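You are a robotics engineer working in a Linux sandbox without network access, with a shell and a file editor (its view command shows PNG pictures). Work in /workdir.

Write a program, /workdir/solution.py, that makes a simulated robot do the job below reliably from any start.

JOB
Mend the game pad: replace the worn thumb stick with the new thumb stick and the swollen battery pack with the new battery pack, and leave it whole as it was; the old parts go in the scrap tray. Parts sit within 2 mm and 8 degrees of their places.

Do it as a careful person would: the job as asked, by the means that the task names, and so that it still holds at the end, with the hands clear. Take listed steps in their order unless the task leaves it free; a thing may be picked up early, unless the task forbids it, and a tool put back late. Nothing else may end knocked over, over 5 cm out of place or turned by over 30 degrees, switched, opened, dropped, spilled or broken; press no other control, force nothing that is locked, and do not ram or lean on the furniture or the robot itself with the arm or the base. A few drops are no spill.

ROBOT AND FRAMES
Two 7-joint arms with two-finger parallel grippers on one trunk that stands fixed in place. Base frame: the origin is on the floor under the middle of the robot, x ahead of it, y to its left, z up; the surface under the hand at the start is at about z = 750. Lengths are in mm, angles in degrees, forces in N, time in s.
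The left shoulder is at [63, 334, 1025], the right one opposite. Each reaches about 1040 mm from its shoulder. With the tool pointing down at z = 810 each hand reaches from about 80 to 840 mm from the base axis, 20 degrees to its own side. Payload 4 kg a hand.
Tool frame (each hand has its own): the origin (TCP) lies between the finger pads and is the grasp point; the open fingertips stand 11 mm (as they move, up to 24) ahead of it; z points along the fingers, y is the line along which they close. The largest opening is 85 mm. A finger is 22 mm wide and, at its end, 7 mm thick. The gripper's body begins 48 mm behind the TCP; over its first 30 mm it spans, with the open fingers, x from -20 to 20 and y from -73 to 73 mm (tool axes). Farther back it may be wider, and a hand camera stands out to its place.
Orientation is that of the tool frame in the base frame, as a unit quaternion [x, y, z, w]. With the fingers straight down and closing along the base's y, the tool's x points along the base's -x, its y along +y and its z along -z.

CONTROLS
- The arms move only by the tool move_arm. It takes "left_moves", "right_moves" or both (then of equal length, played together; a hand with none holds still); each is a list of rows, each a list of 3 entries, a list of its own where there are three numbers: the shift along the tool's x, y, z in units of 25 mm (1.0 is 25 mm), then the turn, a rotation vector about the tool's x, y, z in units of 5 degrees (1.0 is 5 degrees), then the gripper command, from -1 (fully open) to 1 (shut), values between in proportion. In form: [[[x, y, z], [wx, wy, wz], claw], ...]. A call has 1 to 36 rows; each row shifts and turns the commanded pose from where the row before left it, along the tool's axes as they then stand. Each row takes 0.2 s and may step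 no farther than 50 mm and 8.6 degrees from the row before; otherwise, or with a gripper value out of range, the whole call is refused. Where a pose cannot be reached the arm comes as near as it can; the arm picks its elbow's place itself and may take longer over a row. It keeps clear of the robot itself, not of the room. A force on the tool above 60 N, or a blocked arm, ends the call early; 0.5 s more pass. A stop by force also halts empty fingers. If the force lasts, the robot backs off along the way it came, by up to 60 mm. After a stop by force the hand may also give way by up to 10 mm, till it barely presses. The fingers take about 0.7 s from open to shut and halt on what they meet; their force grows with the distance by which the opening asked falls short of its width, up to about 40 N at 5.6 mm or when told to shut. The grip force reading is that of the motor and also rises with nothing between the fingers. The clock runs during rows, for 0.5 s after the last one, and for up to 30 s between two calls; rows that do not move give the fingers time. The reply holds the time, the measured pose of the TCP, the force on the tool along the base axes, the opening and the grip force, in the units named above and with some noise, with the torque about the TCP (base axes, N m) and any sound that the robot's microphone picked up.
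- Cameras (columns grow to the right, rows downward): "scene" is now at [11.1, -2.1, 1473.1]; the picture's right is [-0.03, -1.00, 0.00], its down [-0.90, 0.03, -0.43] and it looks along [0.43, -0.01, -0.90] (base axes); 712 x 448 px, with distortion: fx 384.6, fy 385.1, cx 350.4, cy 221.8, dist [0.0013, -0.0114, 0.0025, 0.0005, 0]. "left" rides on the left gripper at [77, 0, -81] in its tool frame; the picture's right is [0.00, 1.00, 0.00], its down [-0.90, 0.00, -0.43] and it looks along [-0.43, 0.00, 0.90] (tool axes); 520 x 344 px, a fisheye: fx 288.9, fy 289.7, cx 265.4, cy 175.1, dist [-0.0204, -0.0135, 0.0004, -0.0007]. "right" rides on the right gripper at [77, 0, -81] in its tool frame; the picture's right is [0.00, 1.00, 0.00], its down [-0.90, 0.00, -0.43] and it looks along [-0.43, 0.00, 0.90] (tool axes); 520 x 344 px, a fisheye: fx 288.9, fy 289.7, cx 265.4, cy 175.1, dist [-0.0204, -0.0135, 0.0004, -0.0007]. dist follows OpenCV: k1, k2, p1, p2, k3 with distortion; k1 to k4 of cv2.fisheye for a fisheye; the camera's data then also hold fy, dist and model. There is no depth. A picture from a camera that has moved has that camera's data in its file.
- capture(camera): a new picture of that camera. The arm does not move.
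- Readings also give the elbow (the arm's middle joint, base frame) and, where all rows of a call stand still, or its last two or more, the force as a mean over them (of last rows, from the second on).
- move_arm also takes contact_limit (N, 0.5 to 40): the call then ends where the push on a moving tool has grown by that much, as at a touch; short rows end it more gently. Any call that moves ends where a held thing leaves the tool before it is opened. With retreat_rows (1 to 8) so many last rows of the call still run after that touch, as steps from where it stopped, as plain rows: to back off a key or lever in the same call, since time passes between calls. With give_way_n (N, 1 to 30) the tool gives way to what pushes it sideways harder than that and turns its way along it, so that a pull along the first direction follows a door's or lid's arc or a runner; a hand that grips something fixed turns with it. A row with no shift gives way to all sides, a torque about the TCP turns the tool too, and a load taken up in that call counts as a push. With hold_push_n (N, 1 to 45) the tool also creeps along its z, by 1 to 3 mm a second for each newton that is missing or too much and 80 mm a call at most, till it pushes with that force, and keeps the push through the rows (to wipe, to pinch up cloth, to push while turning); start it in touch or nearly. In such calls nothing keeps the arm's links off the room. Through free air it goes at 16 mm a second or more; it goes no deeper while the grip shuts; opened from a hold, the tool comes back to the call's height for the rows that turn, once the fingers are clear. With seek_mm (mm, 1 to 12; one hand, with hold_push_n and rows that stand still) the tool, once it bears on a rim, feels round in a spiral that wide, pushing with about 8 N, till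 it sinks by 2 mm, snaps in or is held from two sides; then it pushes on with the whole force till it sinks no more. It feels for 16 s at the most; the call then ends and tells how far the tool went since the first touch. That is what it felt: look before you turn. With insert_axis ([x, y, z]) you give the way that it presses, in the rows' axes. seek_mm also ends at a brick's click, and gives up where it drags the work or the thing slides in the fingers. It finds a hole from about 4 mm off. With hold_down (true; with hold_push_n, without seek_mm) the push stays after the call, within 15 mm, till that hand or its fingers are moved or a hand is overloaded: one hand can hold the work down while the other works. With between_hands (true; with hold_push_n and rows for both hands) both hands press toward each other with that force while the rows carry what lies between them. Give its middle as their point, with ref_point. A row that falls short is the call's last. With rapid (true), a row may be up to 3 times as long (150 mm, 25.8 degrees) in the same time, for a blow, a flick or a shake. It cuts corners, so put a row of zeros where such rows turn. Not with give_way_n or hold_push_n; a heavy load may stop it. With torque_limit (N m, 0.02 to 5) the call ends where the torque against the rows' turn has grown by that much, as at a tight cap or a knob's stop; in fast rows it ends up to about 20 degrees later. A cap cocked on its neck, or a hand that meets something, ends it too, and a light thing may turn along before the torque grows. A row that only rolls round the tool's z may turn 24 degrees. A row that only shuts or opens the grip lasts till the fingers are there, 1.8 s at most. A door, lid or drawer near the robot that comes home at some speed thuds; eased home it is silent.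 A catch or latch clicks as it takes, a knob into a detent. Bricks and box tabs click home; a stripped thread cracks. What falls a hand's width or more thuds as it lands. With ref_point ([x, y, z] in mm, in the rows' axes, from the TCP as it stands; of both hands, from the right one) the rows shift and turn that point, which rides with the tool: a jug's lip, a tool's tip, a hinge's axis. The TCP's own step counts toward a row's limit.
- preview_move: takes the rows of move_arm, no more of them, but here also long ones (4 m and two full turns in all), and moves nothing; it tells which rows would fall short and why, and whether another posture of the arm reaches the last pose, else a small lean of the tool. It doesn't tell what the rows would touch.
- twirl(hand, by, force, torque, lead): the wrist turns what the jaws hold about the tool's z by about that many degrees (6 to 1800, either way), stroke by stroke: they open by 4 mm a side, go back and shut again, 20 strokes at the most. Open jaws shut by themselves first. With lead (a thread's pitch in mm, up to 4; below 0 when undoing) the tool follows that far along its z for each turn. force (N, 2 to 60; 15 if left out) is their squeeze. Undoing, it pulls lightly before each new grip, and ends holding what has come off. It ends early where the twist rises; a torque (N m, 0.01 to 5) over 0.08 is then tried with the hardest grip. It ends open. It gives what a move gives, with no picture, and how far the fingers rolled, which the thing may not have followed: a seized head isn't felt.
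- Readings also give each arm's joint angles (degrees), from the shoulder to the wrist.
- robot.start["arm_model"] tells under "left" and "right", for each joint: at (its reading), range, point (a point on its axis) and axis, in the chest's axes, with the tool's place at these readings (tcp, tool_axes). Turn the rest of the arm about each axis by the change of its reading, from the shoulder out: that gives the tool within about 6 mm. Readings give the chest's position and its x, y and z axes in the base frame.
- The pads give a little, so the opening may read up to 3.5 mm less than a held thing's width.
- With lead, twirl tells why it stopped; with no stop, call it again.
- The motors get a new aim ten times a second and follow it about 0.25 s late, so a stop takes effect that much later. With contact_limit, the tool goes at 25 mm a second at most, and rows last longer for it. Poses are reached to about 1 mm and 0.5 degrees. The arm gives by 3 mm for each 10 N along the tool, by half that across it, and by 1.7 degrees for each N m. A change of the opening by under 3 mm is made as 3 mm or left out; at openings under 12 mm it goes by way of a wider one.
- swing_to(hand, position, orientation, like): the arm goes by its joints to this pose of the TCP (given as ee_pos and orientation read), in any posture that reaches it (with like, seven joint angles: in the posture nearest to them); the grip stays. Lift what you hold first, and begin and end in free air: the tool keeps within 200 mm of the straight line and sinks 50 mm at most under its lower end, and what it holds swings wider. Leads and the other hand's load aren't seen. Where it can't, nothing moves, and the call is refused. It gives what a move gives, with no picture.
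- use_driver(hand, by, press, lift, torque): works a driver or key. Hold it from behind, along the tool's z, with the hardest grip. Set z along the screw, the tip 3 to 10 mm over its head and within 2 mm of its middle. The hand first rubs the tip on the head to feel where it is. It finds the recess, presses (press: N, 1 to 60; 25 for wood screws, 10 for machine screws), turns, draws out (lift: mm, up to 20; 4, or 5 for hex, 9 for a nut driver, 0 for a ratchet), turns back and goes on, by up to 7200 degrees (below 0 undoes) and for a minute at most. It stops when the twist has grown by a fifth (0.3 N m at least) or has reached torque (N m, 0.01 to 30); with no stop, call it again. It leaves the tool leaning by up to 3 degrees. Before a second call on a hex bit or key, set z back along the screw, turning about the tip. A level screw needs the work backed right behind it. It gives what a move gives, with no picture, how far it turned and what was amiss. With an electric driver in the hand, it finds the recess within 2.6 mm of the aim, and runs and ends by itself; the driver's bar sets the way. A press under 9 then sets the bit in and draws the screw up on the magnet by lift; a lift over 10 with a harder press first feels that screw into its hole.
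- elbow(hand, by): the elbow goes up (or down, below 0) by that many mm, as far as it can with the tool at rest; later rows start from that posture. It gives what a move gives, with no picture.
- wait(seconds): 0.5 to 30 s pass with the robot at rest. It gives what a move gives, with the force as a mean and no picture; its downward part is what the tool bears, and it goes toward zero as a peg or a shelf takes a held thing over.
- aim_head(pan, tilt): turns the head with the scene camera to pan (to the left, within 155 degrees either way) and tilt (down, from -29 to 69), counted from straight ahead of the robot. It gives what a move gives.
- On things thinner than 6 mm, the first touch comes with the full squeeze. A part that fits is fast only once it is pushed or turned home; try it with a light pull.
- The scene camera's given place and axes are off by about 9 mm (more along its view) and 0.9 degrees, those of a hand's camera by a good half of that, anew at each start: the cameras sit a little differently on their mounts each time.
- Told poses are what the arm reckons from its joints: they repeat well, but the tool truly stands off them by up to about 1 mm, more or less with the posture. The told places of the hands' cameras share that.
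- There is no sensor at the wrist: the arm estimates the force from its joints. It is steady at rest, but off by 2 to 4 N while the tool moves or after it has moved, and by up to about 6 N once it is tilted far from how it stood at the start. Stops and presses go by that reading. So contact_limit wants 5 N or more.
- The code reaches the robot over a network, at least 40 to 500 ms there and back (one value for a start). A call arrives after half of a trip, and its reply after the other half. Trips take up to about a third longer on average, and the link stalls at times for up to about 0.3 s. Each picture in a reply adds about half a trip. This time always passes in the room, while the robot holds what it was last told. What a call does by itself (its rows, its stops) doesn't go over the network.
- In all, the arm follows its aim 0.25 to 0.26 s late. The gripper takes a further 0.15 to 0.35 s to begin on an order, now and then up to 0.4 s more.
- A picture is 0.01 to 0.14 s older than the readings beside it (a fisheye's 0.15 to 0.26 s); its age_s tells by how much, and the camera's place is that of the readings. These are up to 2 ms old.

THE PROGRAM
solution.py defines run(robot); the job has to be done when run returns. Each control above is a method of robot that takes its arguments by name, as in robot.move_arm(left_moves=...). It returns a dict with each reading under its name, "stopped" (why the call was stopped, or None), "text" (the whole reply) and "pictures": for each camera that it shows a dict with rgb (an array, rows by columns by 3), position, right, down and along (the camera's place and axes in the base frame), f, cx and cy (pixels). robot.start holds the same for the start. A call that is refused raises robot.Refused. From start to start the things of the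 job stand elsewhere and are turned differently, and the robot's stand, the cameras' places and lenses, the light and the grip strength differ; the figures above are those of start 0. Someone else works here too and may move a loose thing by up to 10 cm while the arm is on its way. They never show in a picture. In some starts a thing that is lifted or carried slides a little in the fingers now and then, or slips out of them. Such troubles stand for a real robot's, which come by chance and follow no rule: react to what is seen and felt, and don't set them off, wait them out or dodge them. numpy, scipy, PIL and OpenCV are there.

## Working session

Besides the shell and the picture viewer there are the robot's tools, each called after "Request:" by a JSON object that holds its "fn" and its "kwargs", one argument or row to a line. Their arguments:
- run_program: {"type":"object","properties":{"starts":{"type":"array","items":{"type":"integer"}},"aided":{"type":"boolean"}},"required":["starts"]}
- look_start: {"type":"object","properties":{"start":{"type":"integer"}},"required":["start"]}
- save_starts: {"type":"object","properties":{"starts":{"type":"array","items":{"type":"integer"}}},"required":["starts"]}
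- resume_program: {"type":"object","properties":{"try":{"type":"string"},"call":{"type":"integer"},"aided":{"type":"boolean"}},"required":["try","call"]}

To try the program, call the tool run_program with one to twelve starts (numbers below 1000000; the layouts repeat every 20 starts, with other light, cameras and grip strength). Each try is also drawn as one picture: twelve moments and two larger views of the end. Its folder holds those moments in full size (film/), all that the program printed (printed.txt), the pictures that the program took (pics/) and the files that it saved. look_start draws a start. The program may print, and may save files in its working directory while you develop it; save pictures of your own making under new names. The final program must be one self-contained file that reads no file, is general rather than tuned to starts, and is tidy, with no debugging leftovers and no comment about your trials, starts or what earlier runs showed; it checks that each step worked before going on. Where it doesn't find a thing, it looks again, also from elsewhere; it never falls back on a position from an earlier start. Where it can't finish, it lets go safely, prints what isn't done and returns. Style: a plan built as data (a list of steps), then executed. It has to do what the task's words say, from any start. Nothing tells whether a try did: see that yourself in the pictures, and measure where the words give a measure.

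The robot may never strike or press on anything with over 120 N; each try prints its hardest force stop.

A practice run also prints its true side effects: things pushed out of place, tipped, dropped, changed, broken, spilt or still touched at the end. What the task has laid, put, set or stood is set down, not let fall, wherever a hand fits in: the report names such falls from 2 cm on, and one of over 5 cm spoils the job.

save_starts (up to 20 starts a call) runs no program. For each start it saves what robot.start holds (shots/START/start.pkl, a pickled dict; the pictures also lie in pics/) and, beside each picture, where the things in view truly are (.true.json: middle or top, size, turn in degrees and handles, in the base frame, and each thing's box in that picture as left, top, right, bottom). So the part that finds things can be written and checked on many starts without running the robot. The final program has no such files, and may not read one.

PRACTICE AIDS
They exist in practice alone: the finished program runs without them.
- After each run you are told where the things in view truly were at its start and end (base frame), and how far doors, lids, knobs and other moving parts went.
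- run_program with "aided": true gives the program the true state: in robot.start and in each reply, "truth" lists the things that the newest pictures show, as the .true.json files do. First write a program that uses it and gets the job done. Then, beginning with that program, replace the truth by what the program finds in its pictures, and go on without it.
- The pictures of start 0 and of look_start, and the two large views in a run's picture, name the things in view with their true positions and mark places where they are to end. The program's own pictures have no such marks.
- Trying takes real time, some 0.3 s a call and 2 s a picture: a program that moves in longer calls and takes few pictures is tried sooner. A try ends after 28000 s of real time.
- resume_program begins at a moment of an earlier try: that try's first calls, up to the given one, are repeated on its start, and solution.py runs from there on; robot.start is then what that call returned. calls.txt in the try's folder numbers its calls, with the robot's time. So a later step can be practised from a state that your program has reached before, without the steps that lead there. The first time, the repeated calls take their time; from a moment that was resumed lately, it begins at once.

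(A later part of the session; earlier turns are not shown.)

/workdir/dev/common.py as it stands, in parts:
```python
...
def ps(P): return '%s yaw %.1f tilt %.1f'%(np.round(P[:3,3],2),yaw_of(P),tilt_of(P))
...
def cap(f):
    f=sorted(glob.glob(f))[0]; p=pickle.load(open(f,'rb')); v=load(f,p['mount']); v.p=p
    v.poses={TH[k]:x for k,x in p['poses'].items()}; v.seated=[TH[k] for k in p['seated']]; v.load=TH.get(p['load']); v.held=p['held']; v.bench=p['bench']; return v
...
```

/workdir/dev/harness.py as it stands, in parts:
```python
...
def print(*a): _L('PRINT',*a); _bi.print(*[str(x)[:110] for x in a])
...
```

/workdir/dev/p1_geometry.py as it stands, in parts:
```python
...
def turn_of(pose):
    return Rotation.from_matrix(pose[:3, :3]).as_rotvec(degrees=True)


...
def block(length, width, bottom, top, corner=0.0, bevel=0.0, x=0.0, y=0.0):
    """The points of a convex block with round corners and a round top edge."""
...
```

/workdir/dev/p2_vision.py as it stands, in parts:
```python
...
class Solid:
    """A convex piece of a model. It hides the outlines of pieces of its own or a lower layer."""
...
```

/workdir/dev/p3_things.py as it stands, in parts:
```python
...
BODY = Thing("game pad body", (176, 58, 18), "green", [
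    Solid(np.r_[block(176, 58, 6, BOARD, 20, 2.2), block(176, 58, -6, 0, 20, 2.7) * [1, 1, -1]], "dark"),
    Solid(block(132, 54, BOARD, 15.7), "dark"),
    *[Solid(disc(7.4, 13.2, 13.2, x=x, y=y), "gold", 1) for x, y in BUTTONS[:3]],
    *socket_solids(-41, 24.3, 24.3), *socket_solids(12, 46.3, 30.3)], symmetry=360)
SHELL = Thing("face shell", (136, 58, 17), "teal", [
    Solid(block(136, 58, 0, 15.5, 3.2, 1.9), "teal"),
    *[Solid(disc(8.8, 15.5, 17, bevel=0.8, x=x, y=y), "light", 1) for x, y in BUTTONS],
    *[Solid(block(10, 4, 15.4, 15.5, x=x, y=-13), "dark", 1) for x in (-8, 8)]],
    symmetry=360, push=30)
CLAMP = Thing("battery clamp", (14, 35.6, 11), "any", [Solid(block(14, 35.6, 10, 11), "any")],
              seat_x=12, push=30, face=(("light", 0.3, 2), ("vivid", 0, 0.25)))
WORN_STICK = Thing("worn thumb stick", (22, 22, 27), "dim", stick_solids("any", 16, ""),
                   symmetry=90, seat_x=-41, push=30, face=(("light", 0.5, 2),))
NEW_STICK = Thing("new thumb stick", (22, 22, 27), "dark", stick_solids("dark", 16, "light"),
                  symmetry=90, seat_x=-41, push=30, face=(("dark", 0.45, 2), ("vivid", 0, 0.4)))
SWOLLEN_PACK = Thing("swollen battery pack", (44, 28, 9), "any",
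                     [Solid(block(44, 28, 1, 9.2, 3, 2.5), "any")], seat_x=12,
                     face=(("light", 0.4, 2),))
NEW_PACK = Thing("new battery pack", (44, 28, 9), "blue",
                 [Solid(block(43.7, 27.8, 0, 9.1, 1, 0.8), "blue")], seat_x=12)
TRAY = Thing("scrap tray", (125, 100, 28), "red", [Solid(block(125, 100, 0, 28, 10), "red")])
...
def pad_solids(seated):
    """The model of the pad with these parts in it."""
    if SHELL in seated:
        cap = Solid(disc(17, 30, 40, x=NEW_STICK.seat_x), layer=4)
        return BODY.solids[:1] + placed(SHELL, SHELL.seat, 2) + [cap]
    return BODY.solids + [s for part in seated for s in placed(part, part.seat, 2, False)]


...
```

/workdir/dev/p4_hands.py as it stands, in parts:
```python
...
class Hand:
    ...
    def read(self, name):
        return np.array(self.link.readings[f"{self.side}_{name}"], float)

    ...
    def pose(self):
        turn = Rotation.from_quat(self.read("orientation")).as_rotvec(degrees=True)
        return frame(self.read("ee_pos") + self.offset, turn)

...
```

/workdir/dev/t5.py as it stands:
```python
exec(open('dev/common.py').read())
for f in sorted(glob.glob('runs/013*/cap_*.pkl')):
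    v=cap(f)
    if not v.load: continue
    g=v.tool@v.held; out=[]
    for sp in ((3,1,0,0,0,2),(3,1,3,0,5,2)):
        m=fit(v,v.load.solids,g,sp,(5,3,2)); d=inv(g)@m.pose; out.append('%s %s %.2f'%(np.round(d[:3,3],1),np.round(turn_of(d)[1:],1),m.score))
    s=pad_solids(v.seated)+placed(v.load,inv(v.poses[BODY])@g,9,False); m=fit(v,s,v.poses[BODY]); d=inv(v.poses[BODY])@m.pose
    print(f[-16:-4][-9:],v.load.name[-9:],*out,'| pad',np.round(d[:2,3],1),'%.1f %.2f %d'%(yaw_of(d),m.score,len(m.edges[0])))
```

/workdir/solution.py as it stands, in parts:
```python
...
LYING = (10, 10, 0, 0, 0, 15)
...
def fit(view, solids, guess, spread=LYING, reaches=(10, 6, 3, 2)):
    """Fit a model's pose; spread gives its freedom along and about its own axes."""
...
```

View /workdir/dev/m.png

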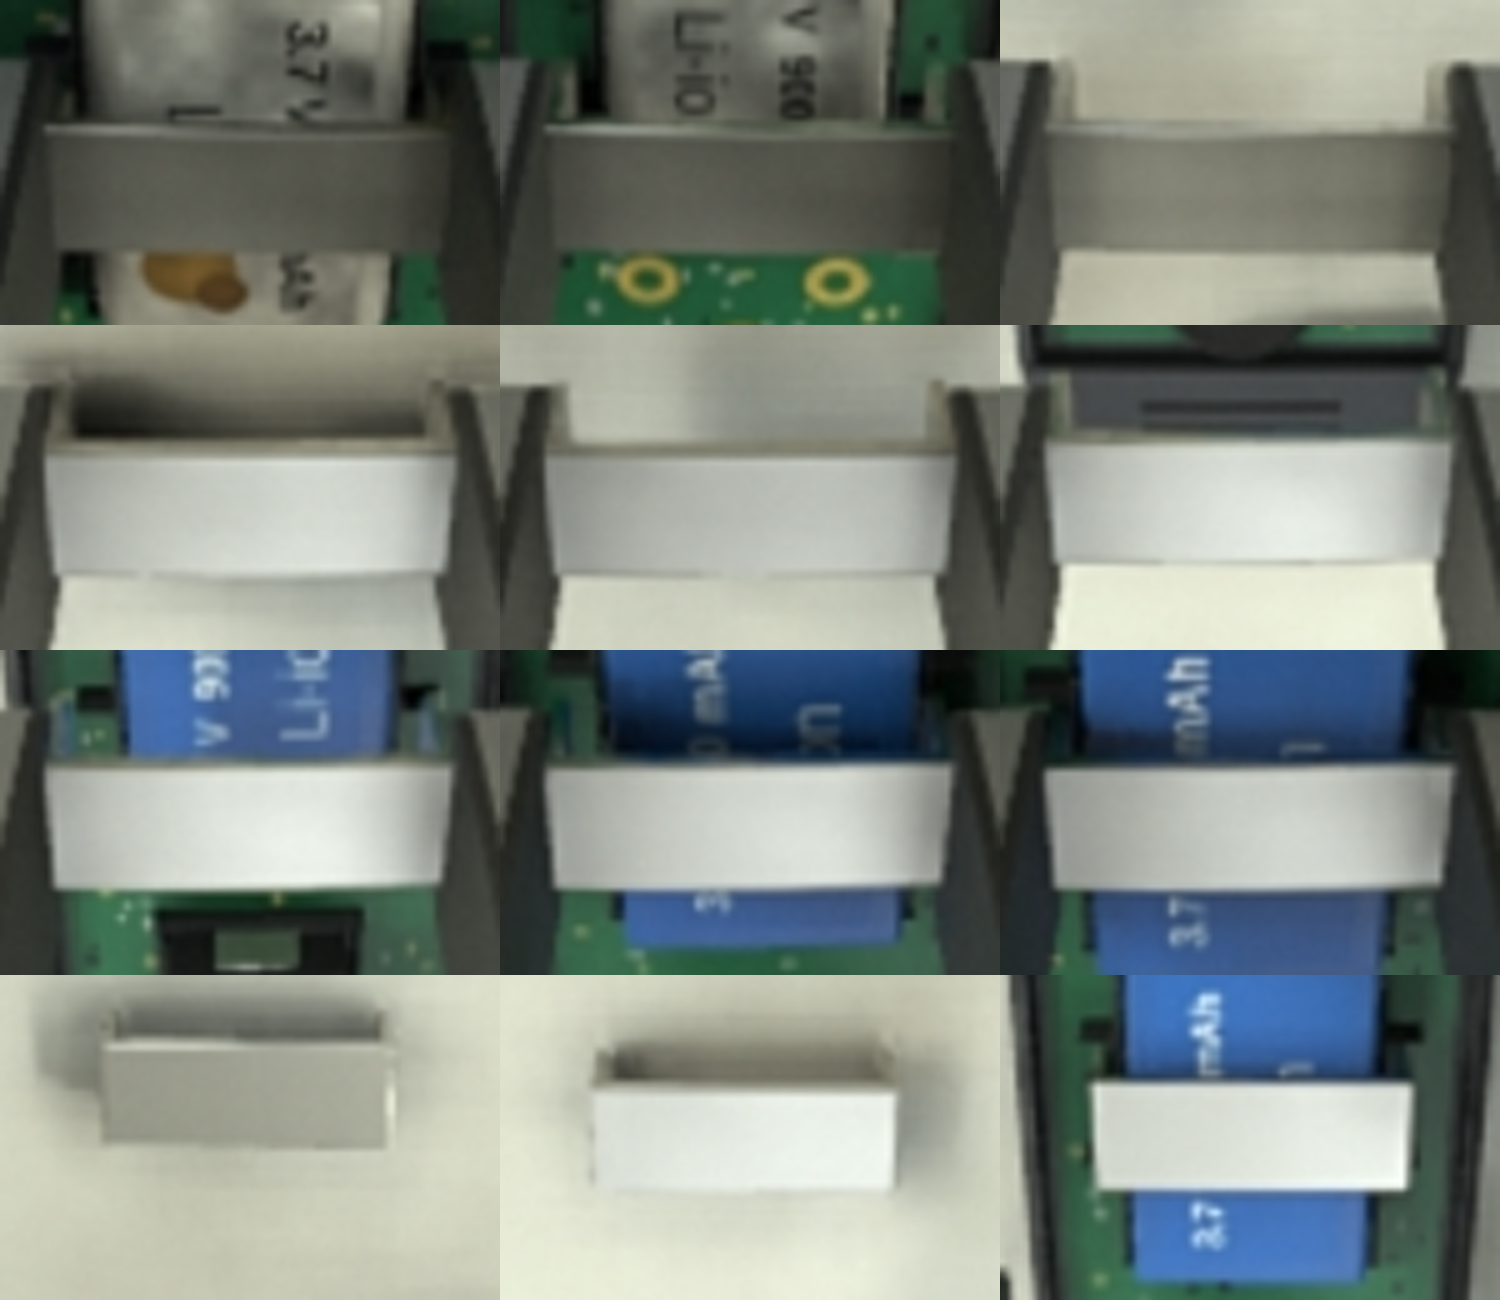

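```bash
cd /workdir; sed -i 's/Solid(block(14, 35.6, 10, 11), "any")/Solid(block(13.8, 35.4, 10.9, 10.9), "any")/' dev/p3_things.py; python3 dev/t5.py | grep clamp | cut -c1-85
cat > dev/t6.py <<'E'
exec(open('dev/common.py').read())
ims=[]
for n in (83,89,130,136,69):
    v=cap('runs/013*/cap_%03d_*'%n)
    for L,W,c,tap in ((125,100,10,0),(125,100,10,3),(124,100,12,4),(125,100,8,5)):
        s=[Solid(np.r_[block(L,W,25,28,c,1.5),block(L-2*tap,W-2*tap,0,0,c)],'red')]
        m=fit(v,s,v.poses[TRAY]); print(n,L,W,c,tap,ps(m.pose),'%.2f'%m.score,end=' | ')
    print()
for n,th in ((116,NEW_STICK),(180,NEW_PACK),(209,CLAMP),(209,NEW_PACK),(236,SHELL),(69,SWOLLEN_PACK),(69,WORN_STICK),(51,CLAMP)):
    v=cap('runs/013*/cap_%03d_*'%n); pad=fit(v,pad_solids(v.seated),v.poses[BODY]); seat=pad.pose@th.seat
    for sp in (LYING,(10,10,3,5,5,15)):
        m=fit(v,th.solids,seat,sp,(6,3,2)); d=inv(seat)@m.pose; print(n,th.name,'%.2f'%pad.score,d[:3,3],turn_of(d),'%.2f'%m.score)
E
python3 dev/t6.py | sed 's/ tilt 0.0//g'
```

```text
_056_left ery clamp [ 1.1 -0.   0. ] [ 0.  -0.4] 0.90 [0.5 0.  1.2] [-2.4  0.2] 0.88 
_058_left ery clamp [1.1 0.  0. ] [-0.   0.5] 0.57 [0.4 0.  1.4] [-3.5  1.1] 0.79 | p
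_060_left ery clamp [1.4 0.  0. ] [-0.   1.2] 1.00 [0.8 0.  0.3] [1.7 1.2] 1.00 | pad
_192_left ery clamp [ 0.5 -0.   0. ] [-0.  -0.3] 0.74 [ 0.3  0.  -0.9] [-2.8  0.5] 0.
_194_left ery clamp [-0.4 -0.  -0. ] [ 0.  -0.7] 0.83 [-0.2 -0.  -0.3] [-1.7 -0.3] 0.
_196_left ery clamp [ 1.3 -0.   0. ] [ 0.  -0.2] 0.95 [ 0.8  0.  -0.6] [ 0.4 -0.2] 0.
_198_left ery clamp [ 1.3 -0.   0. ] [0.  0.4] 1.00 [ 0.8  0.  -1. ] [-1.3  0.4] 1.00
_201_left ery clamp [ 1.5 -0.   0. ] [0.  0.3] 1.00 [ 0.9  0.  -1. ] [-0.8  0.4] 1.00
_203_left ery clamp [ 1.4 -0.  -0. ] [-0.   0.4] 1.00 [ 0.8  0.  -1. ] [-1.   0.5] 1.
_205_left ery clamp [ 1.3 -0.   0. ] [0.  0.2] 1.00 [ 0.8  0.  -0.9] [-0.8  0.2] 1.00
83 125 100 10 0 [ 351.92 -153.82  750.  ] yaw -179.5 0.83 | 83 125 100 10 3 [ 350.49 -153.84  750.  ] yaw -179.5 1.00 | 83 124 100 12 4 [ 349.94 -153.83  750.  ] yaw -179.4 0.98 | 83 125 100 8 5 [ 350.48 -153.84  750.  ] yaw -179.5 0.91 | 
89 125 100 10 0 [ 350.89 -154.37  750.15] yaw -179.5 1.00 | 89 125 100 10 3 [ 350.89 -154.37  750.15] yaw -179.5 1.00 | 89 124 100 12 4 [ 350.45 -154.36  750.15] yaw -179.5 0.95 | 89 125 100 8 5 [ 350.9  -154.38  750.15] yaw -179.5 0.96 | 
130 125 100 10 0 [ 351.47 -154.43  750.15] yaw -179.5 0.96 | 130 125 100 10 3 [ 350.83 -154.43  750.15] yaw -179.5 0.98 | 130 124 100 12 4 [ 350.31 -154.41  750.15] yaw -179.4 0.91 | 130 125 100 8 5 [ 350.83 -154.44  750.15] yaw -179.5 0.93 | 
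136 125 100 10 0 [ 350.99 -153.88  750.15] yaw -179.4 0.66 | 136 125 100 10 3 [ 350.29 -153.85  750.15] yaw -179.3 0.69 | 136 124 100 12 4 [ 352.31 -153.87  750.15] yaw -179.5 0.68 | 136 125 100 8 5 [ 351.86 -153.88  750.15] yaw -179.4 0.75 | 
69 125 100 10 0 [ 352.03 -157.66  750.  ] yaw -179.5 1.00 | 69 125 100 10 3 [ 351.89 -154.29  750.  ] yaw -179.7 0.82 | 69 124 100 12 4 [ 352.06 -153.02  750.  ] yaw -179.8 0.70 | 69 125 100 8 5 [ 351.79 -152.38  750.  ] yaw -179.7 0.78 | 
116 new thumb stick 0.91 [ 0.33 -0.45  0.  ] [-0.   -0.    4.33] 0.35
116 new thumb stick 0.91 [ 5.01 -0.64  7.13] [-2.69 -5.39  1.82] 0.57
180 new battery pack 0.98 [-0.07 -0.05 -0.  ] [-0.   -0.    0.18] 1.00
180 new battery pack 0.98 [-1.28 -0.04  2.57] [-0.6   1.73  0.17] 0.98
209 battery clamp 0.97 [-0.73 -0.17 -0.  ] [-0.  -0.   0.4] 1.00
209 battery clamp 0.97 [ 0.56 -0.01  1.89] [ 1.17 -1.46 -0.22] 1.00
209 new battery pack 0.97 [-0.29 -0.03 -0.  ] [-0. -0.  0.] 0.79
209 new battery pack 0.97 [0.12 0.15 0.76] [ 1.44 -1.49 -0.14] 0.81
236 face shell 0.97 [0.05 0.   0.  ] [-0.   -0.    0.01] 0.96
236 face shell 0.97 [ 0.14 -0.21  0.51] [-1.21  0.02 -0.06] 0.95
69 swollen battery pack 0.97 [0.2  0.29 0.  ] [ 0.   -0.   -0.05] 0.99
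69 swollen battery pack 0.97 [ 1.91  0.24 -3.41] [-1.18 -0.46 -0.22] 1.00
69 worn thumb stick 0.97 [ 0.1   0.21 -0.  ] [ 0.   0.  -0.1] 0.79
69 worn thumb stick 0.97 [ 2.27  0.12 -0.57] [-0.64 -4.48  0.02] 0.84
51 battery clamp 0.97 [-0.11  0.12  0.  ] [-0.    0.   -0.45] 0.87
51 battery clamp 0.97 [-0.98  0.03  2.41] [-0.36 -3.32 -0.33] 0.86
```

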